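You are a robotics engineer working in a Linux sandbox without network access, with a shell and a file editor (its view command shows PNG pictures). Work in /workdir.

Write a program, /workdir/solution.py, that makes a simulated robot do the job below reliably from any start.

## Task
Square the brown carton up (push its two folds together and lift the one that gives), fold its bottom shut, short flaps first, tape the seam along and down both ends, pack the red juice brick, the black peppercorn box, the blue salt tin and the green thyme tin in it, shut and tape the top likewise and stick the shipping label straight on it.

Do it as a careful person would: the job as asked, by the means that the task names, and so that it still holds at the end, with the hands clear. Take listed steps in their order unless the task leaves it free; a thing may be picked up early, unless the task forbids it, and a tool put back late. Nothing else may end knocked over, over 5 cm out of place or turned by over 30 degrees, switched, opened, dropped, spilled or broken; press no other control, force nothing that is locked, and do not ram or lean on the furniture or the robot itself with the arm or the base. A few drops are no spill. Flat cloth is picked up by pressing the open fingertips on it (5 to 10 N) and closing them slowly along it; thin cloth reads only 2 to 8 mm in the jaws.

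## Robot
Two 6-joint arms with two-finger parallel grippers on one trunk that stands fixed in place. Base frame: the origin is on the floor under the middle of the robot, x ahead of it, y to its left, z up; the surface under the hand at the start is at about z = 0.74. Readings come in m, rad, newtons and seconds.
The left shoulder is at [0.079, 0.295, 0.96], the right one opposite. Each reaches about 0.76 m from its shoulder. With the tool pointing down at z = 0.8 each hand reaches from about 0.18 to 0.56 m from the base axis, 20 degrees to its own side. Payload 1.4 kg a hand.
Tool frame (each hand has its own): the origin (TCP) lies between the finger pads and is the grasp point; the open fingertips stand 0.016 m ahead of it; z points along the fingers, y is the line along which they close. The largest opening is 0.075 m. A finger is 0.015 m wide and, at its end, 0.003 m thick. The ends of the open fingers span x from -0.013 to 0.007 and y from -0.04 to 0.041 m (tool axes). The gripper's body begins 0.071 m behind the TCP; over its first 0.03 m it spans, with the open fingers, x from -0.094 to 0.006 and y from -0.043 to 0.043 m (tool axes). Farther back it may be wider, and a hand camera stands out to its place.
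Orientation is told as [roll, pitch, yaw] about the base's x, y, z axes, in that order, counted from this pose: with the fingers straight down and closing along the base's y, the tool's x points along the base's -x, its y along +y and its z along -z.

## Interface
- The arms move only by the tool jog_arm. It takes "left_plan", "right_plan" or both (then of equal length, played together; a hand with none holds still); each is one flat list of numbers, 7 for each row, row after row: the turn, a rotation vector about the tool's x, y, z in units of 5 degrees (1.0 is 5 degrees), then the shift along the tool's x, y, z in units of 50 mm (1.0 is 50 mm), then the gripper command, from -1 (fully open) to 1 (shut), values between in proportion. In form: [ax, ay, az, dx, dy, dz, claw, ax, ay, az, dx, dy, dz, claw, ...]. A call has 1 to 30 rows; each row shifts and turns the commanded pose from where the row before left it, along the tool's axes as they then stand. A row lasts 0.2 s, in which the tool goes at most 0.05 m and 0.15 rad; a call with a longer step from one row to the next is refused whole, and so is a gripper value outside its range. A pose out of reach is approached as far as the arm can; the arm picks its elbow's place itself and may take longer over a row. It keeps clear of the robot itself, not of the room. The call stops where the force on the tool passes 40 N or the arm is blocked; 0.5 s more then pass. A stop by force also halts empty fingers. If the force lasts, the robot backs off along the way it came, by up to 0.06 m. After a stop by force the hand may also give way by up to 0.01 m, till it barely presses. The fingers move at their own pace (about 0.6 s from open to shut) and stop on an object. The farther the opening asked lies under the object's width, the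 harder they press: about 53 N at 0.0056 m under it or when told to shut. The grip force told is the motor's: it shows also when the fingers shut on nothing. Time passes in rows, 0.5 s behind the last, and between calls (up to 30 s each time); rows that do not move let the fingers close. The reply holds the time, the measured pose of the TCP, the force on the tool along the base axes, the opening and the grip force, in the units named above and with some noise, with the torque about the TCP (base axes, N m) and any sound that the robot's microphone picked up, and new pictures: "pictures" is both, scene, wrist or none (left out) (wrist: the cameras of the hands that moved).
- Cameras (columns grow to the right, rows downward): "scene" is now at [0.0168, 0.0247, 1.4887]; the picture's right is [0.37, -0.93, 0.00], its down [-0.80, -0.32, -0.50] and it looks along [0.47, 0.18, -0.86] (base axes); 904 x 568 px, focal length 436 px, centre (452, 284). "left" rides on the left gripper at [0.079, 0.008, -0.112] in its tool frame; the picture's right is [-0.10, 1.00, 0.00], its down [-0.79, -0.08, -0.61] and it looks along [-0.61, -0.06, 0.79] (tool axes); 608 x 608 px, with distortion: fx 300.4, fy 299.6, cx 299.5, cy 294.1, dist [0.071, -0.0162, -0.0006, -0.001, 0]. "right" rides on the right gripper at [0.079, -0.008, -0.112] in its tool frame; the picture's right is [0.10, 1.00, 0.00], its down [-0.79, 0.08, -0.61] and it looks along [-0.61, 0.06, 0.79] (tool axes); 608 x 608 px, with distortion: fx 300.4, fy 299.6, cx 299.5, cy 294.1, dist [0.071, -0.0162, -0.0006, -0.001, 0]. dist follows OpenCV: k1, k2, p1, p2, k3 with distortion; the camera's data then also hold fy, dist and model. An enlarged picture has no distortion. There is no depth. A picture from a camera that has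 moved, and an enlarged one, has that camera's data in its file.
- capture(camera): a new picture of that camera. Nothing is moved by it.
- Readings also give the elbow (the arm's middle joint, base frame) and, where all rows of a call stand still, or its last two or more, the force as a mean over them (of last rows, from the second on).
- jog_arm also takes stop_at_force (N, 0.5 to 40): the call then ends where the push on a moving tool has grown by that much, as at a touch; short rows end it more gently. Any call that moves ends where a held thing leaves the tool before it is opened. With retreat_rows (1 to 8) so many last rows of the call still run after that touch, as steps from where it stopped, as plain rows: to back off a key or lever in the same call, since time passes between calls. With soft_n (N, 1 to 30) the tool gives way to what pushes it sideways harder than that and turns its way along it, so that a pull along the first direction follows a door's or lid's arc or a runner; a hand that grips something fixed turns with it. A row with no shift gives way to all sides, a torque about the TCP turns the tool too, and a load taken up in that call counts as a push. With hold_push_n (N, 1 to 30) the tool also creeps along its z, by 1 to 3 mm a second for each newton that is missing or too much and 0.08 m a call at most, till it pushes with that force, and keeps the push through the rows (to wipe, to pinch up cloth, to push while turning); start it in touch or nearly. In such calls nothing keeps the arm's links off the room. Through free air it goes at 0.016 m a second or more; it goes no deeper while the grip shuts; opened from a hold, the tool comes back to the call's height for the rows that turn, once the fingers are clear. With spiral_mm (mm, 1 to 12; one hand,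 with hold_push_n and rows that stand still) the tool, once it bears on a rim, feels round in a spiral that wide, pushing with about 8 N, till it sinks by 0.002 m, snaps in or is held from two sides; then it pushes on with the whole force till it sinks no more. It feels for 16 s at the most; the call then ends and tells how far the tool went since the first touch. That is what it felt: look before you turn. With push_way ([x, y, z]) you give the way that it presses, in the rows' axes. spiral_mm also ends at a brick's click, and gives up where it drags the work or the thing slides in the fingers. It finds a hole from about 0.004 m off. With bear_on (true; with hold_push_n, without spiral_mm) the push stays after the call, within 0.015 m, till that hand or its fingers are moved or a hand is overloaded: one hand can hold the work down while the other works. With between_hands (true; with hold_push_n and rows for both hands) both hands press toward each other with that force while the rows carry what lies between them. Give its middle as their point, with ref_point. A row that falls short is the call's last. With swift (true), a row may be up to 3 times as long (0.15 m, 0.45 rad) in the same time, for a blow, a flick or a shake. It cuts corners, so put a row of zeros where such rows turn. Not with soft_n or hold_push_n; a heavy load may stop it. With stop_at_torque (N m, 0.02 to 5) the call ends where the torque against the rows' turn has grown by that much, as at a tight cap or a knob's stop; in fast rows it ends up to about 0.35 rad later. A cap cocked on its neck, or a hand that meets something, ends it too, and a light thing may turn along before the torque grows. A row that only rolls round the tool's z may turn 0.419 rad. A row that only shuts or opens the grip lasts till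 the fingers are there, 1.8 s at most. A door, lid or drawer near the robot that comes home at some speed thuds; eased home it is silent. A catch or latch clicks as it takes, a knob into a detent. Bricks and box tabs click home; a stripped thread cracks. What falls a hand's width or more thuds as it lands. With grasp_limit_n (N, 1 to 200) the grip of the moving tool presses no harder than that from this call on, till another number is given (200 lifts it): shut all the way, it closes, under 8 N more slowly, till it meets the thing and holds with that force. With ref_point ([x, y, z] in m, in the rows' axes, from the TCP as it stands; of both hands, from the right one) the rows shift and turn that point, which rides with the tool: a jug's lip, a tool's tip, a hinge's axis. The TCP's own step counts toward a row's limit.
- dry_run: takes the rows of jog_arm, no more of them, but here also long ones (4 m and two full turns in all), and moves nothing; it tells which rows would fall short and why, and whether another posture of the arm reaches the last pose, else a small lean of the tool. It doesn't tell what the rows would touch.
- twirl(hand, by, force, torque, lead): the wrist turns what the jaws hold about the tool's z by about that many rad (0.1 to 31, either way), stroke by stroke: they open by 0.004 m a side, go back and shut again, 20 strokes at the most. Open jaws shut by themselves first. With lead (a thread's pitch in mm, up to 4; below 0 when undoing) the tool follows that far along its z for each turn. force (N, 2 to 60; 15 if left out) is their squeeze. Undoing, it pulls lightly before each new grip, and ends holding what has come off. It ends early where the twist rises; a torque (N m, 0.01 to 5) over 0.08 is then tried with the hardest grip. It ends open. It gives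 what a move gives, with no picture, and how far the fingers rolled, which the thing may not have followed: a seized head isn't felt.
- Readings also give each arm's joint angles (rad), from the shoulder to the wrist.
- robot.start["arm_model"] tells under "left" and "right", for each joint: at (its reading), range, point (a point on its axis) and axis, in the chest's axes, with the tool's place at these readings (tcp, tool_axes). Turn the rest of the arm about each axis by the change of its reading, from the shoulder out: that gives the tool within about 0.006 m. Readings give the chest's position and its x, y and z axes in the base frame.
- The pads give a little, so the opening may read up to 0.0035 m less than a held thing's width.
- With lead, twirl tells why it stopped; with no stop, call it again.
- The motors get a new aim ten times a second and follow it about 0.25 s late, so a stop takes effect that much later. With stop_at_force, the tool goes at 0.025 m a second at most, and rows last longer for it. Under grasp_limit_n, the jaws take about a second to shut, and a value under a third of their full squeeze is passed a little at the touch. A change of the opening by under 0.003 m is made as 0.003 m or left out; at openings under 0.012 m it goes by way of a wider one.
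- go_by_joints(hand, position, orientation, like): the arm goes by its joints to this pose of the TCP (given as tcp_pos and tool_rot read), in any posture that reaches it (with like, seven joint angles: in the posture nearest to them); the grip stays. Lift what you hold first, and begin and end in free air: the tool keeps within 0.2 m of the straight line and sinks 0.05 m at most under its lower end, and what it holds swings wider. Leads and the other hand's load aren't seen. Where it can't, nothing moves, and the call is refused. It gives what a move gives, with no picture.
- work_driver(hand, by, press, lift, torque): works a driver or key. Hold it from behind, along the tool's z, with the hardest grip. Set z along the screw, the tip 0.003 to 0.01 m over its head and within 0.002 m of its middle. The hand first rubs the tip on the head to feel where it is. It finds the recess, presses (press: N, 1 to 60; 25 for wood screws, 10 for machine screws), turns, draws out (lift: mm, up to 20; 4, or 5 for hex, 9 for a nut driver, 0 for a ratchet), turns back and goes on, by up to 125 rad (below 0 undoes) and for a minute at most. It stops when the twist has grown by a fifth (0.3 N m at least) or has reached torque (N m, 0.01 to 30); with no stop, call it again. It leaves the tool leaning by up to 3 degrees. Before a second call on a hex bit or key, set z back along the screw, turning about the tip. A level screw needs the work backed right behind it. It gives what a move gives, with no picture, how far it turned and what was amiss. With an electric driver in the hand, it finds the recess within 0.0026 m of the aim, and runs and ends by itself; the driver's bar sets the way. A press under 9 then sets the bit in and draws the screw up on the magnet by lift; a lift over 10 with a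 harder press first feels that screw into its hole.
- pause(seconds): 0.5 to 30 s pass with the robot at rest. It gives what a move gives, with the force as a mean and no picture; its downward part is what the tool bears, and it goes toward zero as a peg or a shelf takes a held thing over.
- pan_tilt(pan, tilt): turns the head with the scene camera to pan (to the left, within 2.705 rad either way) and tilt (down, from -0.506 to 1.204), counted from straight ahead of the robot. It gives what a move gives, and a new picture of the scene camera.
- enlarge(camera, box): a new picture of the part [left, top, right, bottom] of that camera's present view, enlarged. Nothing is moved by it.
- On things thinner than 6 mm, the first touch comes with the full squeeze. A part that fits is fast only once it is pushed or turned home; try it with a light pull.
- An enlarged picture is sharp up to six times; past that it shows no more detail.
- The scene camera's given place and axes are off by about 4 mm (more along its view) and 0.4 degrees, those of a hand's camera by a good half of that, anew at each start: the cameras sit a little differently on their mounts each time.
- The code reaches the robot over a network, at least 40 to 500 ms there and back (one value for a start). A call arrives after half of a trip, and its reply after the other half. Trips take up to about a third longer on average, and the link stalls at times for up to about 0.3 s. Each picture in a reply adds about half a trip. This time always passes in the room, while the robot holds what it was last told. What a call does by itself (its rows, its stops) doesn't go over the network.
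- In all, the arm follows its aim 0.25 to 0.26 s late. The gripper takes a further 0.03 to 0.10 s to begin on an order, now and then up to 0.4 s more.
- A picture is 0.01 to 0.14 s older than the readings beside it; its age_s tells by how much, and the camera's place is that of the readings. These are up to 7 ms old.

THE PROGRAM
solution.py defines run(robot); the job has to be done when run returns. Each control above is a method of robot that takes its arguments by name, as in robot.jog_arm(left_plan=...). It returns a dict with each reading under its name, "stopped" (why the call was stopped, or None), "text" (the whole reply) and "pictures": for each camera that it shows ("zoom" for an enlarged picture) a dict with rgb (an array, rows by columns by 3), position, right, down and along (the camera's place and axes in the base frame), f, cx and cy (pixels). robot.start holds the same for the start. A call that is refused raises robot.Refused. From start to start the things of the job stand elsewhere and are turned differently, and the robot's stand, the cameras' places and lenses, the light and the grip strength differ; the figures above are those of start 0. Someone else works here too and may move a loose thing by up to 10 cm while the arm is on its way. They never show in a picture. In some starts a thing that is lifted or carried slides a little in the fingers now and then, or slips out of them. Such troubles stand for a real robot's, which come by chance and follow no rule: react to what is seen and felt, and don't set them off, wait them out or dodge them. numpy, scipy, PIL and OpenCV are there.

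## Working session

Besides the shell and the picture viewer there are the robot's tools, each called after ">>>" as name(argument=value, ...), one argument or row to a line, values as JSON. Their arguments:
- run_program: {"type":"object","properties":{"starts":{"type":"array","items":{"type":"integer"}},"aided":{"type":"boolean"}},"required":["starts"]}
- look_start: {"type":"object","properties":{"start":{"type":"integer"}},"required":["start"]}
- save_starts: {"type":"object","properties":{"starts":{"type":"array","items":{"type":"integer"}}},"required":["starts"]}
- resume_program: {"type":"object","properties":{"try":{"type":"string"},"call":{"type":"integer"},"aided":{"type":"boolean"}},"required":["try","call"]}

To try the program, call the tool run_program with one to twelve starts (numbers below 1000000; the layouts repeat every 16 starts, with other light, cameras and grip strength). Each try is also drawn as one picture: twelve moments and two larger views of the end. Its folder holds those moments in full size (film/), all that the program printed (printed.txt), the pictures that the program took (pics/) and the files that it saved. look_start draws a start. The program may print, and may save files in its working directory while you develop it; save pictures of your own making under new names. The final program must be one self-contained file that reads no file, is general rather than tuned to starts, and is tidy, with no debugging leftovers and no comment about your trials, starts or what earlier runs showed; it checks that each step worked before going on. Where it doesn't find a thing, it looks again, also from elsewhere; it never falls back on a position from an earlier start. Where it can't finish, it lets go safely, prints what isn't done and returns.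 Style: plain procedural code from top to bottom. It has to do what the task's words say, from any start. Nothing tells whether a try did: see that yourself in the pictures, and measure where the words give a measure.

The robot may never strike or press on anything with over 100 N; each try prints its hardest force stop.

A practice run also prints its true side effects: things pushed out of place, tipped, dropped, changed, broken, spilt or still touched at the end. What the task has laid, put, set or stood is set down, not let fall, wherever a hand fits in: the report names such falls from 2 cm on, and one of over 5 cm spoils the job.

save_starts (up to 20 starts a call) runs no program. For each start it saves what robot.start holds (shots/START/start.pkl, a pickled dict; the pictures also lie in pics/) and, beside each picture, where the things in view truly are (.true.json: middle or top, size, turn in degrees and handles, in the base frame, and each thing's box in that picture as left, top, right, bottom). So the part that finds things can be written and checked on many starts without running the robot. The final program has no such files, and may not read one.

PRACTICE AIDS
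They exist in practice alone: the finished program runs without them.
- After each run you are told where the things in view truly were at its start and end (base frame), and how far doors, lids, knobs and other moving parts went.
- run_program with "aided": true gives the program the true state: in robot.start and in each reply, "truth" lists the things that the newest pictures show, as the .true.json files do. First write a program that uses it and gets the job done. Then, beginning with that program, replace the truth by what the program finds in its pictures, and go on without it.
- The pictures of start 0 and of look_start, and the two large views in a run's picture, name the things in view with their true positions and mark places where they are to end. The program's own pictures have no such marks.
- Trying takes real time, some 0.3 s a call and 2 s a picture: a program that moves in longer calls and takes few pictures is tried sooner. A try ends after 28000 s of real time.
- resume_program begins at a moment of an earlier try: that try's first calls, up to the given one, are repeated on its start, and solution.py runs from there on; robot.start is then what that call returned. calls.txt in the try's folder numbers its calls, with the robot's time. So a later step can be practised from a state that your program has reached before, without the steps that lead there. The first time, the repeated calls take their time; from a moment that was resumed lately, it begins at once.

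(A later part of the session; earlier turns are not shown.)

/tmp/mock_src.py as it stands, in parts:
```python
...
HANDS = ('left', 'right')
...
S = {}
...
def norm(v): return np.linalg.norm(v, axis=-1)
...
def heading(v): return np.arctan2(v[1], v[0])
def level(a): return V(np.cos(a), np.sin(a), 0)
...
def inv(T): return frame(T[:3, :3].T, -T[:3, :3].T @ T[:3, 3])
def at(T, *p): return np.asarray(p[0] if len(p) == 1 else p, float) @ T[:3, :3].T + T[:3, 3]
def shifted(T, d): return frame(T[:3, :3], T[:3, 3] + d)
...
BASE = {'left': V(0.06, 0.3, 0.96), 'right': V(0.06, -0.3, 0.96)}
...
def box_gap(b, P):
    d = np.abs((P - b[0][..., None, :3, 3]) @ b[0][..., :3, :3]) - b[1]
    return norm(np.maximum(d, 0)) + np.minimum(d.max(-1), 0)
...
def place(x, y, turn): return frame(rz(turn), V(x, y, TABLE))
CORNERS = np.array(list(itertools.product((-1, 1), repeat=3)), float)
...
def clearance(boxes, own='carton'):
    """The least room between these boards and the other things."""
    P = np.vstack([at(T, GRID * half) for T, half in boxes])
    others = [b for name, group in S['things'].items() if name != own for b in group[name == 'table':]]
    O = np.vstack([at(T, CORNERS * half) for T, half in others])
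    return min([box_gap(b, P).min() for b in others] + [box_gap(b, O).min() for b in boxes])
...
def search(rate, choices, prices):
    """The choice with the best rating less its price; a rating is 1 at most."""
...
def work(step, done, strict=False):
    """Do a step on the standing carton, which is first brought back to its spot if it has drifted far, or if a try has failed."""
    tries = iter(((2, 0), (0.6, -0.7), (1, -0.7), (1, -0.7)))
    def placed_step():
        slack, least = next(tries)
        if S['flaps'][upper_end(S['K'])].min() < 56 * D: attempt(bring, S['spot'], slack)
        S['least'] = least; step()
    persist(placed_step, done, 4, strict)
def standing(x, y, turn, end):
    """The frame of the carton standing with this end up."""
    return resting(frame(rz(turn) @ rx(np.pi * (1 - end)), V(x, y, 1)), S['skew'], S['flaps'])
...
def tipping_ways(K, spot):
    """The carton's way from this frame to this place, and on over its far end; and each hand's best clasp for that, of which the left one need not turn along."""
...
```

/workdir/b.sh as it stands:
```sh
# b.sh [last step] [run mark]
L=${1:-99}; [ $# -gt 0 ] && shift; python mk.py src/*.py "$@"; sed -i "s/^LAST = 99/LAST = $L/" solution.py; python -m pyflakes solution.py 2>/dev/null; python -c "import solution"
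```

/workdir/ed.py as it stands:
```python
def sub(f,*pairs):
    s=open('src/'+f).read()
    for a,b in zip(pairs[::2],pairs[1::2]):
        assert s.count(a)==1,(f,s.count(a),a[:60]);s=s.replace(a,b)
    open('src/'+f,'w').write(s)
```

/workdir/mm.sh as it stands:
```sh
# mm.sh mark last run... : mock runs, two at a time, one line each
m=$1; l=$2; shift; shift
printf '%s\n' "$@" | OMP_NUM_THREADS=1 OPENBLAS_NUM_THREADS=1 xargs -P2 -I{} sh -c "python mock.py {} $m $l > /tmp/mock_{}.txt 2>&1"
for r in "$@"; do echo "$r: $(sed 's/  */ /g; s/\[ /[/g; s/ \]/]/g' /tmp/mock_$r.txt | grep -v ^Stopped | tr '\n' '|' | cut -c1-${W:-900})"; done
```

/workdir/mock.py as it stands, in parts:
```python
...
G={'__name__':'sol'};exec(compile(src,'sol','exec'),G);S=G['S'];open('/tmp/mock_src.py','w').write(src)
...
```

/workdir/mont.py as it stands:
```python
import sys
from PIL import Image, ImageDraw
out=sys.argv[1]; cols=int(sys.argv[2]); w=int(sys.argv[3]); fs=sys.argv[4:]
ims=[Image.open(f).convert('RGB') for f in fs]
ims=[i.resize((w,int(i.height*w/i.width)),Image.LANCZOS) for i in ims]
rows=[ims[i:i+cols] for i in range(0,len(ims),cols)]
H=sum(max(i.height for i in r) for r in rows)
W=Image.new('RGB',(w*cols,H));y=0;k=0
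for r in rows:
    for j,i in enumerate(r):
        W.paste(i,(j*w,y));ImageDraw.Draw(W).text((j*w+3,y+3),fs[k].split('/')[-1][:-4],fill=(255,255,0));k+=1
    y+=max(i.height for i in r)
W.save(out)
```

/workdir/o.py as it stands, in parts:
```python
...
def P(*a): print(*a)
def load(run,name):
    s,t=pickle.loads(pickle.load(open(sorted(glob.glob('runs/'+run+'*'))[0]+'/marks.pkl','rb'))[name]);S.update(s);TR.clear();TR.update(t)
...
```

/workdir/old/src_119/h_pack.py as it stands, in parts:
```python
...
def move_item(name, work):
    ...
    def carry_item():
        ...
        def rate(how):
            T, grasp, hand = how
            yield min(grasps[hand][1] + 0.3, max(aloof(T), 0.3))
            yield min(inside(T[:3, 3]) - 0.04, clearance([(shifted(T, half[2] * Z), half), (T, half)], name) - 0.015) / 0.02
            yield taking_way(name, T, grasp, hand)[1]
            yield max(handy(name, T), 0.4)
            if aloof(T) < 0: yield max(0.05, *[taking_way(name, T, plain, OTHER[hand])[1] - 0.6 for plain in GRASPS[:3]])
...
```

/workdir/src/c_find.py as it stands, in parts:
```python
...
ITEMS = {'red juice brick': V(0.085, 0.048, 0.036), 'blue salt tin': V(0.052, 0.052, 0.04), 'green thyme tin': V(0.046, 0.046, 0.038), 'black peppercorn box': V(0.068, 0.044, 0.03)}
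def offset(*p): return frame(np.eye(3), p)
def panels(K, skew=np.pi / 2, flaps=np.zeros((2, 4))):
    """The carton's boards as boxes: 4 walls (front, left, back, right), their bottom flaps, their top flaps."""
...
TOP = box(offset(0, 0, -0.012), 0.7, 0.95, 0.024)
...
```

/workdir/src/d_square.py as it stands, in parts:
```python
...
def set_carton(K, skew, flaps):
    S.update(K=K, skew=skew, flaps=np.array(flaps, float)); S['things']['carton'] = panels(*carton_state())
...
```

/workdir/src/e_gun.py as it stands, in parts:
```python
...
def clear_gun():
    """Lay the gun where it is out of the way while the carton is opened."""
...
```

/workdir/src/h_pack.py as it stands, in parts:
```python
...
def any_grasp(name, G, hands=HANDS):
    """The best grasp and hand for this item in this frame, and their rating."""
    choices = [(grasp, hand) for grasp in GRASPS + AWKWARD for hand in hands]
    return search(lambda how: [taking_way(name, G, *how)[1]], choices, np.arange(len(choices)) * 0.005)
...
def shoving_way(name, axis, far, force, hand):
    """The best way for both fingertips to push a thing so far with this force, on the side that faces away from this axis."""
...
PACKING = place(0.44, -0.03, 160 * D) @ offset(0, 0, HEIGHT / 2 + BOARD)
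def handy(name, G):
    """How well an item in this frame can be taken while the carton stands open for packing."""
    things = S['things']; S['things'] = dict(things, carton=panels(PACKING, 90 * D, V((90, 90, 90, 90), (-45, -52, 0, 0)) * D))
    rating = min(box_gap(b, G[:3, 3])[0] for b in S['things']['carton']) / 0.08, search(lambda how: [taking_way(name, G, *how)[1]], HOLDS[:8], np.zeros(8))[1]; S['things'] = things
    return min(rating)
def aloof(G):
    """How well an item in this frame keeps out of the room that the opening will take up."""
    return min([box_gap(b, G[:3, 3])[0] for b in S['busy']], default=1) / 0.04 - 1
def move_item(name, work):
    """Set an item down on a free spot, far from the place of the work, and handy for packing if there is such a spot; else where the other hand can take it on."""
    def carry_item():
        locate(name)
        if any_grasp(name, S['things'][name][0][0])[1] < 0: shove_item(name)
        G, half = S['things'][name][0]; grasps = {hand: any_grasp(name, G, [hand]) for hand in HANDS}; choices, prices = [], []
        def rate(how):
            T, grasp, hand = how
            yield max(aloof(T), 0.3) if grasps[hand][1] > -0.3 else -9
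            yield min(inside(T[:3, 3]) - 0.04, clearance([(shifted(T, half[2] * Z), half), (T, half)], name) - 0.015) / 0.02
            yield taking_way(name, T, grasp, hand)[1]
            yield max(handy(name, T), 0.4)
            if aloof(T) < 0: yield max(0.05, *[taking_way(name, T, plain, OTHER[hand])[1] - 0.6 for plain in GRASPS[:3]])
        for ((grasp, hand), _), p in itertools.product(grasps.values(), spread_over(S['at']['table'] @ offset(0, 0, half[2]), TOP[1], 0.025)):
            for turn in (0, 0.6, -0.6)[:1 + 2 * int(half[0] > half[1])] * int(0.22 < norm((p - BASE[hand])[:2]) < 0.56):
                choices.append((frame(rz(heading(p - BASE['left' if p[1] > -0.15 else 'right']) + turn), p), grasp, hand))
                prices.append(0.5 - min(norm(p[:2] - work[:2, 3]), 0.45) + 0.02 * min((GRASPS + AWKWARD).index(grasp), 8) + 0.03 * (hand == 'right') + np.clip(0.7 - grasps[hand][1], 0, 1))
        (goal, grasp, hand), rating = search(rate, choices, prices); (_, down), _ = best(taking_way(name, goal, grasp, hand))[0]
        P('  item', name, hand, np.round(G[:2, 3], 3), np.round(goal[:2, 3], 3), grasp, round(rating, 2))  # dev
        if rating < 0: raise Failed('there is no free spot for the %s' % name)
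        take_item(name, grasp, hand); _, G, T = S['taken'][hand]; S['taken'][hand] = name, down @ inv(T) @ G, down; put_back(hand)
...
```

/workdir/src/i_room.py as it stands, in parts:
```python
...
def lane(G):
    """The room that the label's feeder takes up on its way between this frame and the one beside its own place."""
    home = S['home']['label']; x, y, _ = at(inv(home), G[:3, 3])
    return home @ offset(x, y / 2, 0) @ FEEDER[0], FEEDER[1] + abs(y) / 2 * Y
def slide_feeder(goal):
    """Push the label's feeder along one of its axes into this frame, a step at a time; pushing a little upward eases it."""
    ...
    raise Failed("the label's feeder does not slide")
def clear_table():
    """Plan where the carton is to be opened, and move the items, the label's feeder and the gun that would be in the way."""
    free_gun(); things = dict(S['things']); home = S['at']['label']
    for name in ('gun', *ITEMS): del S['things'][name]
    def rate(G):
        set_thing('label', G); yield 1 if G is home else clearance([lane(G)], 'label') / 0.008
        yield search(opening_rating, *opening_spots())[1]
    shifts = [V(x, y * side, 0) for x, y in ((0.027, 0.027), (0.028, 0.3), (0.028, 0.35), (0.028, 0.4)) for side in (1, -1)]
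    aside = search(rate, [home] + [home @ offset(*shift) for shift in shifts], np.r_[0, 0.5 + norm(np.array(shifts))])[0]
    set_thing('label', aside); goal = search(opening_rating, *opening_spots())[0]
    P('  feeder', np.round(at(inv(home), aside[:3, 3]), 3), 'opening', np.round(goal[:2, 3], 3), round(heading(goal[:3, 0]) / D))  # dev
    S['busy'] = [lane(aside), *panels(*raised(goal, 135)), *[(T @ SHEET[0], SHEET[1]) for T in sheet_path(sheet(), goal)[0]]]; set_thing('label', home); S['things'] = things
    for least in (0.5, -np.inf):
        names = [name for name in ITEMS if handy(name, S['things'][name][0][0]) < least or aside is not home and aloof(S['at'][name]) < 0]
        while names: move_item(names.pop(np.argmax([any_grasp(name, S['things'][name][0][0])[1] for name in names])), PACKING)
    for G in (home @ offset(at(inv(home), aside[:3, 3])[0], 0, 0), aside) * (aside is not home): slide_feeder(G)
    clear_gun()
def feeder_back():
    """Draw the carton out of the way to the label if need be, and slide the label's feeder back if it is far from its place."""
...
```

```bash
cd /workdir && time W=2600 sh mm.sh s1 99 119_start184 119_start146 119_start153 119_start169
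```

```text
119_start184:  feeder [0.028 -0.35 0.] opening [0.42 -0.005] 32| item red juice brick right [0.413 -0.085] [0.184 -0.708] (-8, 0.5, 0) 1| item blue salt tin right [0.527 -0.016] [0.29 -0.778] (22, 0.5, 0) 1| item green thyme tin right [0.364 -0.003] [0.201 -0.548] (0, 0.5, 0) 1| item black peppercorn box left [0.418 0.15] [0.271 0.017] (0, 0.5, 0) 0.3| item black peppercorn box left [0.271 0.017] [0.271 0.017] (0, 0.5, 0) 0.3| shove label right [0.02 -0.02 0.] 1.0| low shove [-0.2]| shove label right [-0.106 -0.106 0.] -0.2| low shove [0.1]| shove label right [-0.106 -0.106 0.] 0.1| low shove [0.4]| shove label right [-0.035 -0.035 0.] 0.4| opening [0.42 -0.005] 32 0.87 ['black peppercorn box']| gun spot [0.002 -0.57] -28 0.73 ready 0.9| item black peppercorn box left [0.271 0.017] [0.271 0.017] (0, 0.5, 0) 0.3| opening spot [0.42 -0.005] 32 0.87| move left [0.42 -0.045 0.868] 160 0.56| low crease [0.2]| low shove [-0.8]|TROUBLE the hands cannot reach that| low shove [-0.8]|TROUBLE the hands cannot reach that| low shove [-0.8]|TROUBLE the hands cannot reach that|TROUBLE the hands cannot reach that|FAILED turning the carton over the hands cannot reach that|
119_start146:  feeder [0.027 0.027 0.] opening [0.44 -0.105] 8| item red juice brick right [0.421 -0.03] [0.327 -0.53] (0, 0.5, 0) 1| item blue salt tin right [0.505 -0.121] [0.274 -0.76] (0, 0.5, 0) 1| item green thyme tin right [0.653 -0.039] [0.008 -0.531] (40, 0.5, 0) 0.5| item black peppercorn box left [0.573 -0.093] [0.52 0.124] (40, -1, 0) 0.4| shove label right [0.021 -0.017 0.] 0.6| low shove [0.3]| shove label right [0.017 0.021 0.] 0.3| opening [0.44 -0.105] 8 0.89 []| gun spot [0.167 -0.556] -44 0.6 ready -68.1| opening spot [0.44 -0.105] 8 0.89| move left [0.405 -0.065 0.868] 155 1.0| move left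 [0.405 -0.065 0.868] 155 1.0| gun spot [0.195 -0.554] -131 1 ready 1.0| low tip_over [1.8, 0.2, 0.6]| tip [0.43 -0.02] 0.19999999999999996| move left [0.45 -0.045 0.795] 160 0.9| slot red juice brick [-0.05 0.034 0.] 0.89 right (0, 0.5, 0) 1| slot black peppercorn box [-0.05 -0.034 0.] 0.91 left (22, 0.5, 0) -0.39| shove black peppercorn box left [0.039 0.01 0.] 1.0| item black peppercorn box left [0.559 0.135] [0.255 -0.141] (40, -1, -14) 0.5| low take_item [-0.1]| slot blue salt tin [0.035 0.034 0.] 0.61 right (15, 0.5, 0) 0.98| slot green thyme tin [0.035 -0.034 0.] 0.58 right (15, 0.5, 0) 0.58| spot [0.368 -0.173 0.795]|DONE [118s]|
119_start153:  feeder [0.028 -0.4 0.] opening [0.42 -0.055] 24| item blue salt tin right [0.407 0.168] [0.222 -0.744] (32, 0.5, 0) 1| item green thyme tin right [0.429 -0.232] [0.204 -0.655] (0, 0.5, 0) 0.63| item black peppercorn box right [0.284 0.014] [0.186 -0.567] (0, 0.5, 0) 0.52| item red juice brick right [0.528 0.056] [0.592 -0.301] (28, -1, -14) 0.21| shove label right [0.02 -0.02 0.] 1.0| low shove [-0.2]| shove label right [-0.106 -0.107 0.] -0.2| low shove [0.1]| shove label right [-0.106 -0.107 0.] 0.1| low shove [0.4]| shove label right [-0.07 -0.071 0.] 0.4| opening [0.42 -0.005] 32 0.95 []| gun spot [-0.012 -0.553] -32 0.79 ready 0.9| opening spot [0.42 -0.005] 32 0.95| move left [0.405 -0.025 0.868] 155 0.89| shove carton left [-0.013 -0.027 0.] 1.0| low tip_over [2.3, 0.2, 0.8]| tip [0.37 0.] 0.19999999999999996| move left [0.435 -0.045 0.795] 155 0.54| low bend_flap [1.0, -0.2]|TROUBLE the hands cannot reach that| low bend_flap [1.0, -0.2]| slot red juice brick [-0.05 0.034 0.] 0.84 right (32, 0.5, 0) -0.48| item red juice brick right [0.592 -0.301] [0.345 -0.372] (40, 0.5, -14) 1| slot black peppercorn box [-0.05 -0.034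 0.] 0.91 right (15, 0.5, 0) 0.85| slot blue salt tin [0.035 0.034 0.] 0.98 right (15, 0.5, 0) 0.98| slot green thyme tin [0.035 -0.034 0.] 0.51 right (15, 0.5, 0) 0.58| spot [0.435 0.045 0.795]| shove label right [0.087 0.122 0.] 0.5| shove label right [0.119 0.091 0.] 1.0| shove label right [0.064 0.081 0.] 0.9|DONE [173s]|
119_start169:  feeder [0.028 -0.35 0.] opening [0.42 -0.005] 32| item blue salt tin right [0.407 0.169] [0.205 -0.69] (32, 0.5, 0) 1| item green thyme tin right [0.43 -0.232] [0.205 -0.549] (0, 0.5, 0) 1| item black peppercorn box right [0.284 0.014] [0.135 -0.726] (0, 0.5, 0) 0.43| item red juice brick right [0.528 0.057] [0.241 -0.796] (28, -1, -14) 1| shove label right [0.02 -0.02 0.] 1.0| low shove [-0.2]| shove label right [-0.106 -0.107 0.] -0.2| low shove [0.1]| shove label right [-0.106 -0.107 0.] 0.1| low shove [0.4]| shove label right [-0.035 -0.036 0.] 0.4| opening [0.42 -0.005] 32 0.9 []| gun spot [0.018 -0.531] -34 0.5 ready -0.8| opening spot [0.42 -0.005] 32 0.9| move left [0.405 -0.025 0.868] 155 0.9| low crease [0.4]| gun spot [-0.028 -0.57] -35 0.5 ready 0.6| shove carton left [-0.013 -0.027 0.] 1.0| low tip_over [2.3, 0.2, 0.6]| tip [0.37 0.] 0.19999999999999996| move left [0.435 -0.045 0.795] 155 0.54| low bend_flap [1.0, -0.2]|TROUBLE the hands cannot reach that| low bend_flap [1.0, -0.2]| slot red juice brick [-0.05 0.034 0.] 0.84 right (22, 0.5, 0) 0.6| slot black peppercorn box [-0.05 -0.034 0.] 0.8 right (0, 0.5, 0) 0.78| slot blue salt tin [0.035 0.034 0.] 0.98 right (15, 0.5, 0) 0.98| slot green thyme tin [0.035 -0.034 0.] 0.51 right (15, 0.5, 0) 0.58| gun spot [0.02 -0.524] -10 0.96 ready 1.0| spot [0.435 0.045 0.795]| shove label right [0.087 0.122 0.] 0.6| shove label right [0.119 0.091 0.] 0.7| shove label right [0.033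 0.042 0.] 0.9|DONE [194s]|
real	5m28.689s
user	9m45.155s
sys	0m27.388s
```

```bash
cd /workdir && cat > e_.py <<'E'
from ed import sub
sub('h_pack.py',
"""            yield max(aloof(T), 0.3) if grasps[hand][1] > -0.3 else -9
""",
"""            yield min(grasps[hand][1] + 0.3, max(aloof(T), 0.3))
""",
""" + np.clip(0.7 - grasps[hand][1], 0, 1))""", """)""",
"""prices.append(0.5 - min(norm(p[:2] - work[:2, 3]), 0.45) + """,
"""prices.append(0.5 - min(norm(p[:2] - work[:2, 3]), 0.45) + 0.3 * (norm(p - G[:3, 3]) < 0.06) + """)
E
python e_.py && sh b.sh && time W=2600 sh mm.sh s1 99 119_start184 119_start162; W=1500 sh mm.sh s7 7 119_start153; grep -n "MARK" runs/119_start153/log.txt | tail -3
```

```text
119_start184:  feeder [0.028 -0.35 0.] opening [0.42 -0.005] 32| item red juice brick right [0.413 -0.085] [0.184 -0.708] (-8, 0.5, 0) 1| item blue salt tin right [0.527 -0.016] [0.29 -0.778] (22, 0.5, 0) 1| item green thyme tin right [0.364 -0.003] [0.201 -0.548] (0, 0.5, 0) 1| item black peppercorn box left [0.418 0.15] [0.271 0.017] (0, 0.5, 0) 0.3| item black peppercorn box right [0.271 0.017] [0.272 -0.478] (0, 0.5, 0) 0.05| shove label right [0.02 -0.02 0.] 1.0| low shove [-0.2]| shove label right [-0.106 -0.106 0.] -0.2| low shove [0.1]| shove label right [-0.106 -0.106 0.] 0.1| low shove [0.4]| shove label right [-0.035 -0.035 0.] 0.4| opening [0.42 -0.005] 32 0.87 []| gun spot [0.002 -0.57] -28 0.73 ready 0.9| opening spot [0.42 -0.005] 32 0.87| move left [0.405 -0.025 0.868] 155 0.83| shove carton left [-0.013 -0.027 0.] 1.0| low tip_over [2.3, 0.2, 0.7]| tip [0.37 0.] 0.19999999999999996| move left [0.435 -0.045 0.795] 155 0.54| low bend_flap [1.0, -0.5]|TROUBLE the hands cannot reach that| low bend_flap [1.0, -0.5]| slot red juice brick [-0.05 0.034 0.] 0.84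 right (0, 0.5, 0) 1| slot black peppercorn box [-0.05 -0.034 0.] 0.91 right (-8, 0.5, 0) -3.94| low shove [-3.5]|TROUBLE the hands cannot reach that| low shove [-3.5]|TROUBLE the hands cannot reach that| low shove [-3.5]|TROUBLE the hands cannot reach that| low shove [-3.5]|TROUBLE the hands cannot reach that|TROUBLE the hands cannot reach that|Traceback (most recent call last):| File "/workdir/mock.py", line 54, in <module>| G['run'](S['robot'])| ~~~~~~~~^^^^^^^^^^^^| File "sol", line 1665, in run| File "sol", line 718, in attempt| File "sol", line 1500, in pack| File "sol", line 1015, in work| File "sol", line 726, in persist| File "sol", line 718, in attempt| File "sol", line 1014, in placed_step| File "sol", line 1500, in <lambda>| File "sol", line 1467, in put_in| File "sol", line 305, in search| File "sol", line 1467, in <lambda>| File "sol", line 1459, in fit| File "sol", line 305, in search| File "sol", line 1459, in <lambda>| File "sol", line 1447, in packing_ways|KeyError: 'black peppercorn box'|
119_start162:  feeder [0.027 0.027 0.] opening [0.44 -0.105] 8| item red juice brick right [0.421 -0.03] [0.325 -0.53] (0, 0.5, 0) 1| item blue salt tin right [0.504 -0.12] [0.272 -0.759] (0, 0.5, 0) 1| item green thyme tin right [0.653 -0.038] [0.024 -0.547] (40, 0.5, 0) 0.5| low carry_item [0.3]| item black peppercorn box right [0.574 -0.089] [0.113 -0.636] (-24, 0.5, 14) 0.31| shove label right [0.021 -0.017 0.] 0.6| low shove [0.3]| shove label right [0.017 0.021 0.] 0.3| opening [0.44 -0.105] 8 1 []| gun spot [0.165 -0.556] -43 0.6 ready -68.0| opening spot [0.44 -0.105] 8 1| move left [0.405 -0.045 0.868] 155 1.0| move left [0.405 -0.045 0.868] 155 0.71| gun spot [0.231 -0.436] 52 1 ready 1.0| low tip_over [2.0, 0.2, 0.2]| tip [0.43 -0.02] 0.19732403896026707| move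 left [0.45 -0.045 0.795] 160 0.9| slot red juice brick [-0.05 0.034 0.] 0.89 right (0, 0.5, 0) 1| slot black peppercorn box [-0.05 -0.034 0.] 0.91 right (0, 0.5, 0) 0.9| slot blue salt tin [0.035 0.034 0.] 0.62 right (15, 0.5, 0) 0.98| slot green thyme tin [0.035 -0.034 0.] 0.58 right (15, 0.5, 0) 0.58| spot [0.368 -0.173 0.795]|DONE [100s]|
119_start153:  low bend_flap [1.0, 0.4]| slot red juice brick [-0.05 0.034 0.] 0.96 right (22, 0.5, 0) 0.98| slot black peppercorn box [-0.025 -0.034 0.] 0.67 right (22, 0.5, 0) 0.23| item black peppercorn box right [0.188 -0.569] [0.363 -0.39] (28, 0.5, 14) 0.87| slot blue salt tin [0.035 0.034 0.] 0.98 right (15, 0.5, 0) 0.98| slot green thyme tin [0.035 -0.034 0.] 0.36 right (15, 0.5, 0) 0.36| low put_in [1.0, 0.4]|DONE [12s]|
1772:MARK tipped 808
1802:MARK s7 822
1897:MARK spread 869
real	4m15.294s
user	5m34.767s
sys	0m17.803s
```

```bash
cd /workdir && cat > top.py <<'E'
from o import *
def top(name):
    im=np.full((640,560,3),255,np.uint8)
    px=lambda P:np.round(np.stack([(0.4-P[...,1])*400,(0.95-P[...,0])*400],-1)).astype(np.int32)
    im=np.full((500,560,3),255,np.uint8)
    def poly(T,half,col,th=1): cv2.polylines(im,[cv2.convexHull(px(at(T,CORNERS*half)))],True,col,th)
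    poly(S['at']['table']@TOP[0],TOP[1],(0,0,0),2)
    for b in S['busy']: poly(*b,(220,200,255))
    for n,g in S['things'].items():
        if n in('table','mast'): continue
        col={'red':(0,0,255),'blu':(255,0,0),'gre':(0,160,0),'bla':(0,0,0),'gun':(0,100,200),'car':(40,120,160)}.get(n[:3],(128,128,128))
        for b in g: poly(*b,col,2 if n in ITEMS else 1)
    for h in HANDS:
        for r in (0.22,0.56): cv2.circle(im,tuple(int(a) for a in px(BASE[h])),int(r*400),(200,200,200),1)
    cv2.imwrite(name,im)
if __name__=='__main__':
    for k,a in enumerate(sys.argv[1:]):
        run,m=a.split(':')
        if m[0]=='m': load(run,'s1'); S.update(pickle.loads(pickle.load(open('/tmp/mark_%s_%s.pkl'%(run,m[1:]),'rb')))[0])
        else: load(run,m)
        top('v/top%d.png'%k)
E
python top.py 119_start184:s1 119_start184:ms2 119_start184:ms7 119_start184:s2 119_start169:ms2 119_start162:ms2; python mont.py m.png 3 560 v/top[0-5].png
```

```text
(no output)
```

View /workdir/m.png

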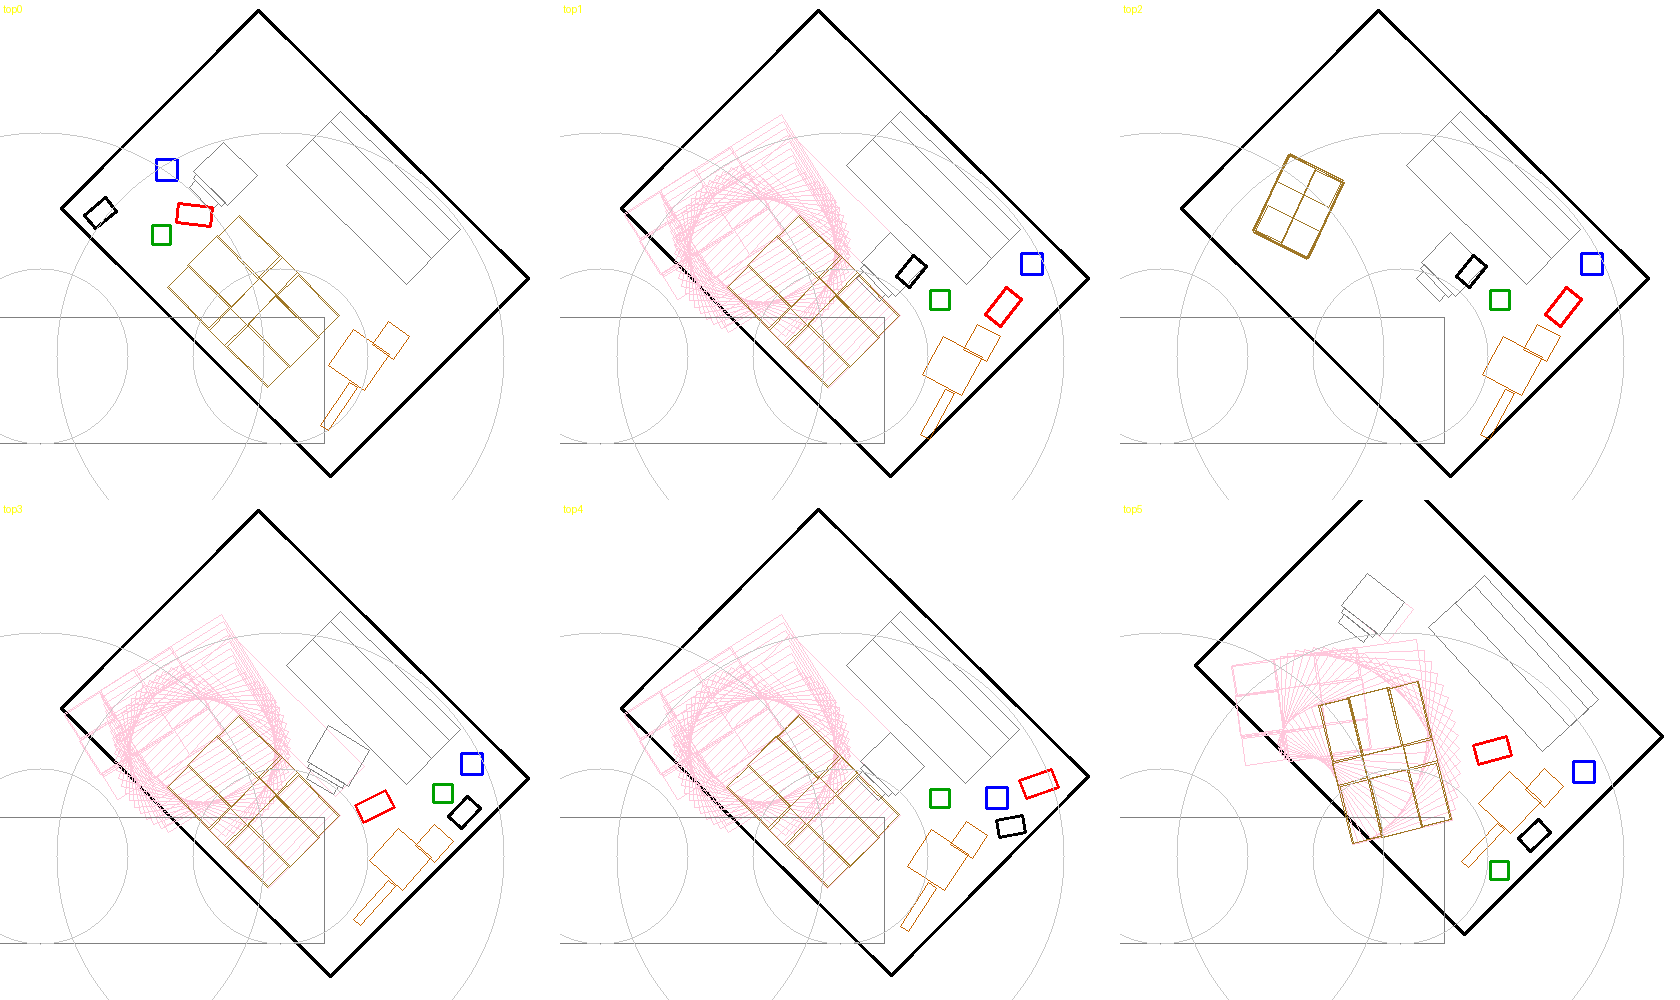

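```bash
cd /workdir && cat > e_.py <<'E'
from ed import sub
sub('h_pack.py',
"""prices.append(0.5 - min(norm(p[:2] - work[:2, 3]), 0.45) + 0.3 * (norm(p - G[:3, 3]) < 0.06) + """,
"""prices.append(np.interp(norm(p[:2] - work[:2, 3]), (0, 0.45, 0.8), (0.53, 0.08, 0.05)) + 0.3 * (norm(p - G[:3, 3]) < 0.06) + """)
sub('i_room.py',
"""    for least in (0.5, -np.inf):
        names = [name for name in ITEMS if handy(name, S['things'][name][0][0]) < least or aside is not home and aloof(S['at'][name]) < 0]
        while names: move_item(names.pop(np.argmax([any_grasp(name, S['things'][name][0][0])[1] for name in names])), PACKING)
    for G in (home @ offset(at(inv(home), aside[:3, 3])[0], 0, 0), aside) * (aside is not home): slide_feeder(G)
    clear_gun()
""",
"""    def in_the_way(name): return aside is not home and aloof(S['at'][name]) < 0
    names = [name for name in ITEMS if handy(name, S['things'][name][0][0]) < 0.5 or in_the_way(name)]
    first = [name for name in names if aside is not home and box_gap(lane(aside), S['at'][name][:3, 3])[0] < 0.11]; move_items(first)
    for G in (home @ offset(at(inv(home), aside[:3, 3])[0], 0, 0), aside) * (aside is not home): slide_feeder(G)
    del S['busy'][0]; move_items([name for name in names if name not in first]); move_items(filter(in_the_way, ITEMS)); clear_gun()
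""",
"""def clear_table():""",
"""def move_items(names):
    \"\"\"Move these items out of the way, the easiest to grip first.\"\"\"
    names = list(names)
    while names: move_item(names.pop(np.argmax([any_grasp(name, S['things'][name][0][0])[1] for name in names])), PACKING)
def clear_table():""")
E
python e_.py && sh b.sh && time W=1300 sh mm.sh s1 1 119_start184 119_start168 119_start152 119_start153 119_start169 119_start162 | sed 's/low shove [^|]*|//g; s/shove label right [^|]*|/s/g; s/ juice brick\| salt tin\| thyme tin\| peppercorn box//g'; python top.py 119_start{184,168,152,153,169,162}:ms2; python mont.py m.png 3 450 v/top[0-5].png
```

```text
119_start184:  feeder [0.028 -0.35 0.] opening [0.42 -0.005] 32| item red right [0.413 -0.085] [0.184 -0.708] (-8, 0.5, 0) 1| item blue right [0.527 -0.016] [0.255 -0.813] (22, 0.5, 0) 1| s  s  s  s item green right [0.364 -0.003] [0.201 -0.548] (0, 0.5, 0) 1| item black left [0.418 0.15] [0.271 0.017] (0, 0.5, 0) 0.3| item black right [0.271 0.017] [0.413 -0.371] (0, 0.5, 0) 0.29| opening [0.42 -0.005] 32 0.87 ['black']| gun spot [0.002 -0.57] -28 0.73 ready 0.9|DONE [58s]|
119_start168:  low draw_along [-100.8]|TROUBLE the hands cannot reach that| low draw_along [-100.8]|TROUBLE the hands cannot reach that| low draw_along [-100.8]|TROUBLE the hands cannot reach that|TROUBLE the hands cannot reach that|FAILED making room the hands cannot reach that|
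119_start152:  feeder [0.028 -0.4 0.] opening [0.42 -0.055] 24| item red right [0.414 -0.085] [0.186 -0.709] (-8, 0.5, 0) 0.91| item blue right [0.528 -0.017] [0.257 -0.815] (22, 0.5, 0) 1| s  s  s  s item green right [0.365 -0.003] [0.186 -0.568] (0, 0.5, 0) 0.78| item black left [0.419 0.15] [0.273 0.015] (0, 0.5, 0) 0.3| item black left [0.273 0.015] [0.414 0.157] (0, 0.5, 0) 0.32| opening [0.42 -0.055] 24 1 []| gun spot [-0.013 -0.553] -32 0.94 ready 0.9|DONE [52s]|
119_start153:  feeder [0.028 -0.4 0.] opening [0.42 -0.055] 24| item green right [0.429 -0.232] [0.222 -0.779] (0, 0.5, 0) 1| s  s  s  s item red right [0.528 0.056] [0.151 -0.744] (40, 0.5, 0) 0.49| item blue right [0.407 0.168] [0.186 -0.567] (32, 0.5, 0) 0.63| item black right [0.284 0.014] [0.24 -0.691] (0, 0.5, 0) 0.47| opening [0.42 -0.055] 24 1 []| gun spot [-0.012 -0.553] -32 0.79 ready 0.9|DONE [54s]|
119_start169:  feeder [0.028 -0.35 0.] opening [0.42 -0.005] 32| item green right [0.43 -0.232] [0.224 -0.779] (0, 0.5, 0) 1| s  s  s  s item red right [0.528 0.057] [0.188 -0.673] (40, 0.5, 0) 0.74| item blue right [0.407 0.169] [0.205 -0.549] (32, 0.5, 0) 1| item black right [0.284 0.014] [0.451 -0.336] (0, 0.5, 0) 0.3| opening [0.42 -0.005] 32 0.9 []| gun spot [0.018 -0.531] -34 0.5 ready -0.8|DONE [54s]|
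119_start162:  feeder [0.027 0.027 0.] opening [0.44 -0.105] 8|  s  s item red right [0.421 -0.03] [0.325 -0.53] (0, 0.5, 0) 1| item blue right [0.504 -0.12] [0.272 -0.759] (0, 0.5, 0) 1| item green right [0.653 -0.038] [0.06 -0.583] (40, 0.5, 0) 0.5| low carry_item [0.3]| item black right [0.574 -0.089] [0.413 -0.477] (-24, 0.5, 14) 0.3| opening [0.44 -0.105] 8 1 []| gun spot [0.165 -0.556] -43 0.6 ready -68.0|DONE [27s]|
real	2m18.028s
user	3m56.992s
sys	0m11.056s
Traceback (most recent call last):
  File "/workdir/top.py", line 19, in <module>
    if m[0]=='m': load(run,'s1'); S.update(pickle.loads(pickle.load(open('/tmp/mark_%s_%s.pkl'%(run,m[1:]),'rb')))[0])
                                                                    ~~~~^^^^^^^^^^^^^^^^^^^^^^^^^^^^^^^^^^^^^^^^
FileNotFoundError: [Errno 2] No such file or directory: '/tmp/mark_119_start168_s2.pkl'
```

View /workdir/m.png

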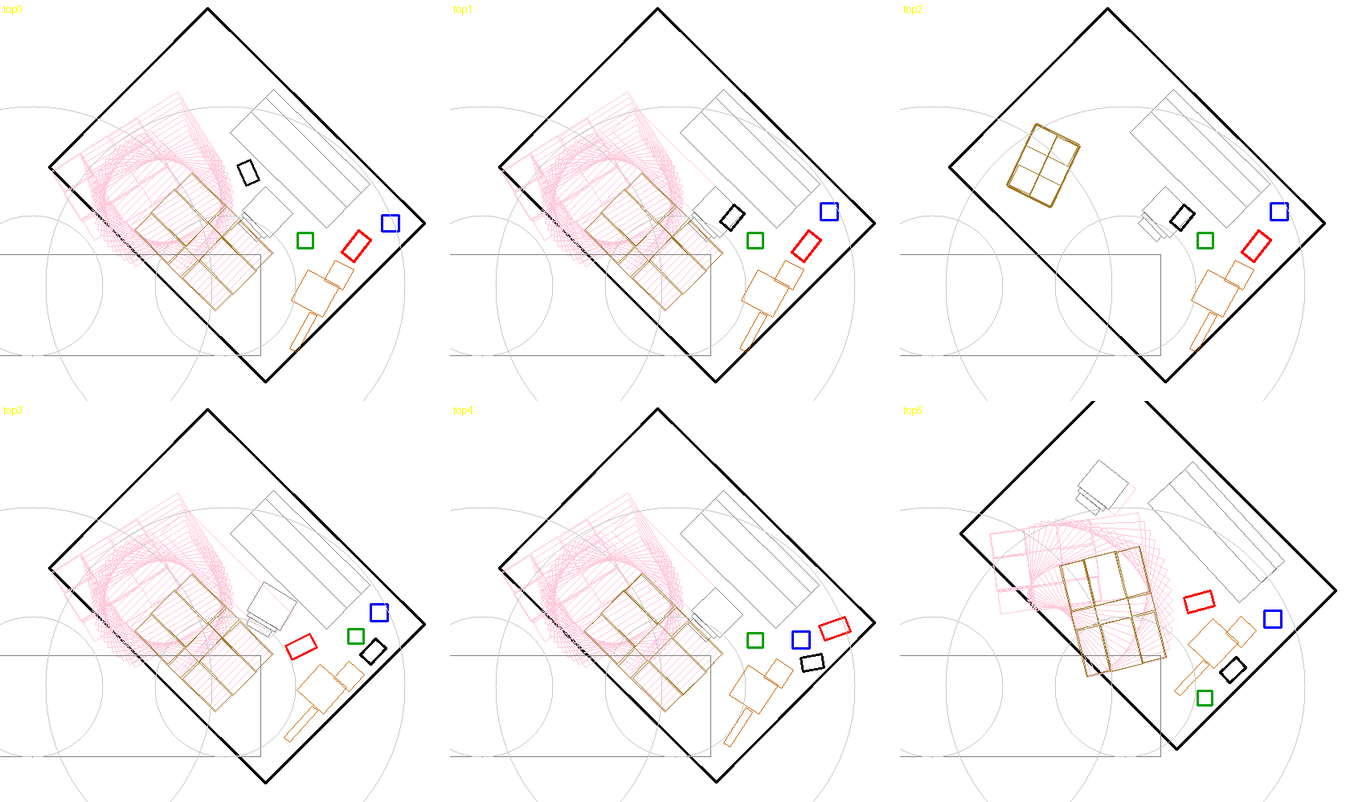

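```bash
cd /workdir && cat > mf.sh <<'E'
# mf.sh mark last runs: mock, short
W=${W:-2600} sh mm.sh "$@" | sed 's/low shove [^|]*|//g; s/shove label right [^|]*|/s/g; s/ juice brick\| salt tin\| thyme tin\| peppercorn box//g; s/, 0.5, 0)/)/g; s/9999[0-9]*//g'
E
time sh mf.sh s1 99 119_start184 119_start169 119_start152 119_start162
```

```text
119_start184:  feeder [0.028 -0.35 0.] opening [0.42 -0.005] 32| item red right [0.413 -0.085] [0.184 -0.708] (-8) 1| item blue right [0.527 -0.016] [0.255 -0.813] (22) 1| s  s  s  s item green right [0.364 -0.003] [0.201 -0.548] (0) 1| item black left [0.418 0.15] [0.271 0.017] (0) 0.3| item black right [0.271 0.017] [0.413 -0.371] (0) 0.29| opening [0.42 -0.005] 32 0.87 ['black']| gun spot [0.002 -0.57] -28 0.73 ready 0.9| item black right [0.413 -0.371] [0.271 0.017] (0) 0.3| opening spot [0.42 -0.005] 32 0.87| move left [0.42 -0.045 0.868] 160 0.86| low crease [0.2]| TROUBLE the hands cannot reach that| TROUBLE the hands cannot reach that| TROUBLE the hands cannot reach that|TROUBLE the hands cannot reach that|FAILED turning the carton over the hands cannot reach that|
119_start169:  feeder [0.028 -0.35 0.] opening [0.42 -0.005] 32| item green right [0.43 -0.232] [0.224 -0.779] (0) 1| s  s  s  s item red right [0.528 0.057] [0.188 -0.673] (40) 0.74| item blue right [0.407 0.169] [0.205 -0.549] (32) 1| item black right [0.284 0.014] [0.451 -0.336] (0) 0.3| opening [0.42 -0.005] 32 0.9 []| gun spot [0.018 -0.531] -34 0.5 ready -0.8| opening spot [0.42 -0.005] 32 0.9| move left [0.405 -0.025 0.868] 155 0.9| low crease [0.4]| gun spot [-0.028 -0.57] -35 0.5 ready 0.6| shove carton left [-0.013 -0.027 0.] 1.0| low tip_over [2.3, 0.2, 0.6]| tip [0.37 0.] 0.1| move left [0.435 -0.045 0.795] 155 0.54| low bend_flap [1.0, -0.2]|TROUBLE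 the hands cannot reach that| low bend_flap [1.0, -0.2]| slot red [-0.05 0.034 0.] 0.84 right (0) 1| slot black [-0.05 -0.034 0.] 0.91 right (8) 0.92| slot blue [0.035 0.034 0.] 0.98 right (15) 0.98| slot green [0.035 -0.034 0.] 0.51 right (15) 0.58| gun spot [0.02 -0.524] -10 0.96 ready 1.0| spot [0.435 0.045 0.795]| s s sDONE [205s]|
119_start152:  feeder [0.028 -0.4 0.] opening [0.42 -0.055] 24| item red right [0.414 -0.085] [0.186 -0.709] (-8) 0.91| item blue right [0.528 -0.017] [0.257 -0.815] (22) 1| s  s  s  s item green right [0.365 -0.003] [0.186 -0.568] (0) 0.78| item black left [0.419 0.15] [0.273 0.015] (0) 0.3| item black left [0.273 0.015] [0.414 0.157] (0) 0.32| opening [0.42 -0.055] 24 1 []| gun spot [-0.013 -0.553] -32 0.94 ready 0.9| opening spot [0.42 -0.055] 24 1| move left [0.405 -0.045 0.868] 155 1.0| shove carton right [-0.027 0.013 0.] 1.0| low tip_over [0.7, 0.2, 0.7]| tip [0.37 0.02] 0.1785947679698805| move left [0.435 -0.045 0.795] 155 0.54| low bend_flap [1.0, -0.4]|TROUBLE the hands cannot reach that| low bend_flap [1.0, -0.4]| slot red [-0.05 0.034 0.] 0.84 right (0) 1| slot black [-0.05 -0.034 0.] 0.91 left (22) 0.02| item black left [0.414 0.157] [0.344 -0.161] (40, 0.5, 14) 0.92| low put_in [-0.6, 0.0]| low take_item [-0.6]| slot blue [0.035 0.034 0.] 0.98 right (22) 0.98| slot green [0.035 -0.034 0.] 0.51 right (15) 0.55| spot [0.435 0.045 0.795]| s s sDONE [181s]|
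119_start162:  feeder [0.027 0.027 0.] opening [0.44 -0.105] 8|  s  s item red right [0.421 -0.03] [0.325 -0.53] (0) 1| item blue right [0.504 -0.12] [0.272 -0.759] (0) 1| item green right [0.653 -0.038] [0.06 -0.583] (40) 0.5| low carry_item [0.3]| item black right [0.574 -0.089] [0.413 -0.477] (-24, 0.5, 14) 0.3| opening [0.44 -0.105] 8 1 []| gun spot [0.165 -0.556] -43 0.6 ready -68.0| opening spot [0.44 -0.105] 8 1| move left [0.405 -0.045 0.868] 155 1.0| move left [0.405 -0.045 0.868] 155 0.71| gun spot [0.207 -0.567] -115 0.92 ready 1.0| low tip_over [2.0, 0.2, 0.2]| tip [0.43 -0.02] 0.19732403896026707| move left [0.45 -0.045 0.795] 160 0.9| slot red [-0.05 0.034 0.] 0.89 right (0) 1| slot black [-0.05 -0.034 0.] 0.91 right (0) 0.9| slot blue [0.035 0.034 0.] 0.62 right (15) 0.98| slot green [0.035 -0.034 0.] 0.58 right (15) 0.58| spot [0.368 -0.173 0.795]|DONE [116s]|
real	5m27.231s
user	10m12.024s
sys	0m26.330s
```

```bash
cd /workdir && cat > x62.py <<'E'
from o import *
load('119_start184','s1'); S.update(pickle.loads(pickle.load(open('/tmp/mark_119_start184_s6.pkl','rb')))[0]); S['quiet']=True
K=S['K']; print(np.round(K[:3,3],3),heading(K[:3,0])/D); spot=place(0.37,0,0)
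for drop in (0,1):
    if drop: del S['things']['black peppercorn box']
    res=[]
    for far in (0.03,0.05,0.07,0.09):
        for axis in (*K[:3,:2].T,*-K[:3,:2].T):
            G=shifted(K,axis*far); a=clearance(panels(G,S['skew'],S['flaps']))/0.02; b=[round(r,1) for _,r in tipping_ways(G,spot)]
            if min(b)>-2: print(drop,far,np.round(axis,1),round(a,1),np.array(b),[round(float(shoving_way('carton',axis,far,2*axis,h)[1]),1) for h in HANDS])
E
python x62.py
```

```text
[ 0.42  -0.045  0.868] 160.0
0 0.03 [-0.9  0.3  0. ] -0.4 [-0.3 -0.7  0.7] [-255.1, -0.8]
0 0.05 [-0.9  0.3  0. ] -0.4 [-0.3 -0.6  0.7] [-255.1, -0.8]
0 0.07 [-0.9  0.3  0. ] -0.4 [-0.3 -0.6  0.2] [-255.1, -0.8]
1 0.03 [-0.9  0.3  0. ] 5.6 [ 2.5 -0.7  0.7] [-255.1, -0.8]
1 0.05 [-0.9  0.3  0. ] 4.6 [ 2.5 -0.6  0.7] [-255.1, -0.8]
1 0.07 [-0.9  0.3  0. ] 3.7 [ 2.5 -0.6  0.2] [-255.1, -0.8]
```

```bash
cd /workdir && cat > x63.py <<'E'
from o import *
load('119_start184','s1'); S.update(pickle.loads(pickle.load(open('/tmp/mark_119_start184_s6.pkl','rb')))[0]); S['quiet']=True
del S['things']['black peppercorn box']; spot=place(0.37,0,0)
for turn in map(int,sys.argv[1:]):
  for x in (0.39,0.405,0.42,0.435):
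    row=[]
    for y in (-0.005,-0.025,-0.045,-0.065,-0.085):
        K=standing(x,y,turn*D,0); set_carton(K,S['skew'],S['flaps'])
        direct=min(r for _,r in tipping_ways(K,spot))
        choices = [(axis, far, 2 * axis, hand) for far in (0.03, 0.05, 0.07, 0.09) for axis in (*K[:3, :2].T, *-K[:3, :2].T) for hand in HANDS]
        def rate(how):
            G = shifted(K, how[0] * how[1]); yield clearance(panels(G, S['skew'], S['flaps'])) / 0.02
            yield from (rating + 0.8 for _, rating in tipping_ways(G, spot))
            yield shoving_way('carton', *how)[1]
        if direct>-0.5: row.append('direct %4.1f      '%direct); continue
        how,r=search(rate, choices, [3 * how[1] for how in choices]); row.append('%5.1f %s %4d %.2f'%(r,how[3][0],heading(how[0])/D,how[1]))
    print(turn,x,' | '.join(row),flush=True)
E
(OMP_NUM_THREADS=1 python x63.py 148 155 > /tmp/a.txt & OMP_NUM_THREADS=1 python x63.py 160 167 > /tmp/b.txt; wait); cat /tmp/a.txt /tmp/b.txt; grep -h -A3 "BEGIN turning" runs/11[89]_start{120,121,136,137,152,153,169,184}/log.txt | grep -v chose | head -0; for s in 118_start120 118_start121 118_start137 119_start152 119_start153 119_start169 119_start184; do echo $s $(awk '/^BEGIN turning/{print k; f=1} /== measured/{k=$0} f&&/^  shove|^  tip/{print}' runs/$s/log.txt | head -4| sed 's/.* K //; s/skew.*//' | cut -c1-60); done
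```

```text
148 0.39   0.0 l -121 0.05 |   0.0 l -121 0.03 |   0.2 l -121 0.03 |   0.2 r  148 0.03 |   0.2 r  148 0.03
148 0.405   0.0 l -121 0.05 |   0.0 l -121 0.03 |   0.0 l -121 0.03 |   0.2 r  148 0.03 |   0.2 r  148 0.03
148 0.42  -0.2 l -121 0.05 |   0.0 l -121 0.05 |   0.0 l -121 0.03 |   0.1 r  148 0.05 |   0.2 r  148 0.03
148 0.435  -1.3 l -121 0.05 |  -0.4 l -121 0.05 |  -0.4 l -121 0.03 |  -0.4 r  148 0.07 |   0.1 r  148 0.03
155 0.39   0.1 l -115 0.03 |   0.2 l -115 0.03 |   0.2 r  155 0.03 |   0.2 r  155 0.03 |   0.1 l   65 0.03
155 0.405   0.0 l -115 0.05 |   0.2 l -115 0.03 |   0.1 r  155 0.03 |   0.2 r  155 0.03 |   0.2 r  155 0.05
155 0.42  -0.2 l -115 0.05 |  -0.2 l -115 0.03 |  -0.0 r  155 0.05 |   0.2 r  155 0.03 |   0.2 r  155 0.05
155 0.435  -0.7 l -115 0.05 |   0.0 l -115 0.05 |  -0.8 r  155 0.07 |  -0.8 r  155 0.03 |  -0.8 r  155 0.05
160 0.39   0.2 l -110 0.03 |   0.2 r  160 0.03 |   0.2 r  160 0.03 |   0.2 r  160 0.03 |   0.2 r   70 0.03
160 0.405   0.2 l -110 0.05 |   0.2 l -110 0.03 |  -0.8 r  160 0.03 |  -0.6 r  160 0.03 |   0.1 r   70 0.03
160 0.42   0.0 l -110 0.05 |   0.1 l -110 0.03 |  -0.8 r  160 0.03 |  -0.8 r  160 0.03 |  -0.8 l   70 0.03
160 0.435  -0.3 l -110 0.05 |  -0.7 l -110 0.03 |  -0.8 r  160 0.03 |  -0.8 r  160 0.03 |  -0.8 r  160 0.09
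167 0.39   0.2 l -103 0.03 |   0.2 l -103 0.03 |   0.1 l  -13 0.03 |   0.2 r   76 0.03 |   0.2 r   76 0.03
167 0.405   0.1 l -103 0.03 |   0.2 l -103 0.03 |  -0.6 l  -13 0.03 |  -0.2 r   76 0.03 |   0.2 r   76 0.03
167 0.42   0.2 l -103 0.05 |   0.2 l -103 0.03 |  -0.8 r  167 0.03 |  -0.8 r  167 0.05 |   0.1 r   76 0.03
167 0.435   0.1 l -103 0.05 |  -0.1 l -103 0.03 |  -0.8 r  167 0.03 |  -0.8 r  167 0.03 |  -0.8 l   76 0.03
118_start120 [ 0.406 -0.022 0.869] long axis 154.5 shove carton left [-0.013 -0.027 -0. ] 0.6 tip [0.37 0. ] 0.19999999999999996
118_start121 [ 0.41 -0.049 0.868] long axis 157.4 shove carton right [-0.028 0.012 0. ] 1.0 tip [0.37 0. ] 0.19999999999999996 shove label right [0.106 0.106 0. ] 0.2
118_start137 [ 0.412 -0.042 0.868] long axis 158.0 shove carton right [-0.028 0.011 0. ] 0.8 tip [0.37 0. ] 0.19999999999999996 shove label right [0.07 0.071 0. ] 0.2
119_start152 [ 0.406 -0.019 0.868] long axis 154.4 shove carton left [-0.013 -0.027 0. ] 0.1 tip [0.37 0. ] 0.14496270297086633
119_start153 [ 0.404 -0.024 0.868] long axis 155.1 shove carton left [-0.013 -0.027 0. ] 1.0 tip [ 0.37 -0.02] 0.19999999999999996
119_start169 [ 0.409 -0.032 0.868] long axis 146.4 shove carton left [-0.017 -0.025 0. ] 0.0 tip [0.37 0. ] 0.19999999999999996 shove label right [0.073 0.131 0. ] 0.6
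119_start184 [ 0.406 -0.022 0.868] long axis 154.9 shove carton left [-0.013 -0.027 0. ] 1.0 tip [0.37 0. ] 0.19999999999999996 shove label right [0.073 0.131 0. ] 0.6
```

```bash
cd /workdir && cat > x64.py <<'E'
from o import *
load('119_start184','s1'); S.update(pickle.loads(pickle.load(open('/tmp/mark_119_start184_s6.pkl','rb')))[0]); S['quiet']=False
del S['things']['black peppercorn box']
for x,y,turn in ((0.42,-0.045,160),(0.405,-0.045,160),(0.435,-0.065,155),(0.42,-0.065,155)):
    K=standing(x,y,turn*D,0); set_carton(K,S['skew'],S['flaps']); axis=level(turn*D)
    shoving_way('carton',axis,0.03,2*axis,'right')
print(np.round(S['flaps']/D))
E
python x64.py
```

```text
  chose right [0, -30, 0, 1.35] -0.0032 {'carton': ((-0.003), 2)}
  chose right [0, -30, 0, 1.35] -0.0032 {'carton': ((-0.003), 2)}
  chose right [0, -30, 0, 1.35] -0.0032 {'carton': ((-0.003), 2)}
  chose right [15, -45, 0, 0.7] 0.004 {}
[[90. 90. 90. 90.]
 [ 0.  0.  0.  0.]]
```

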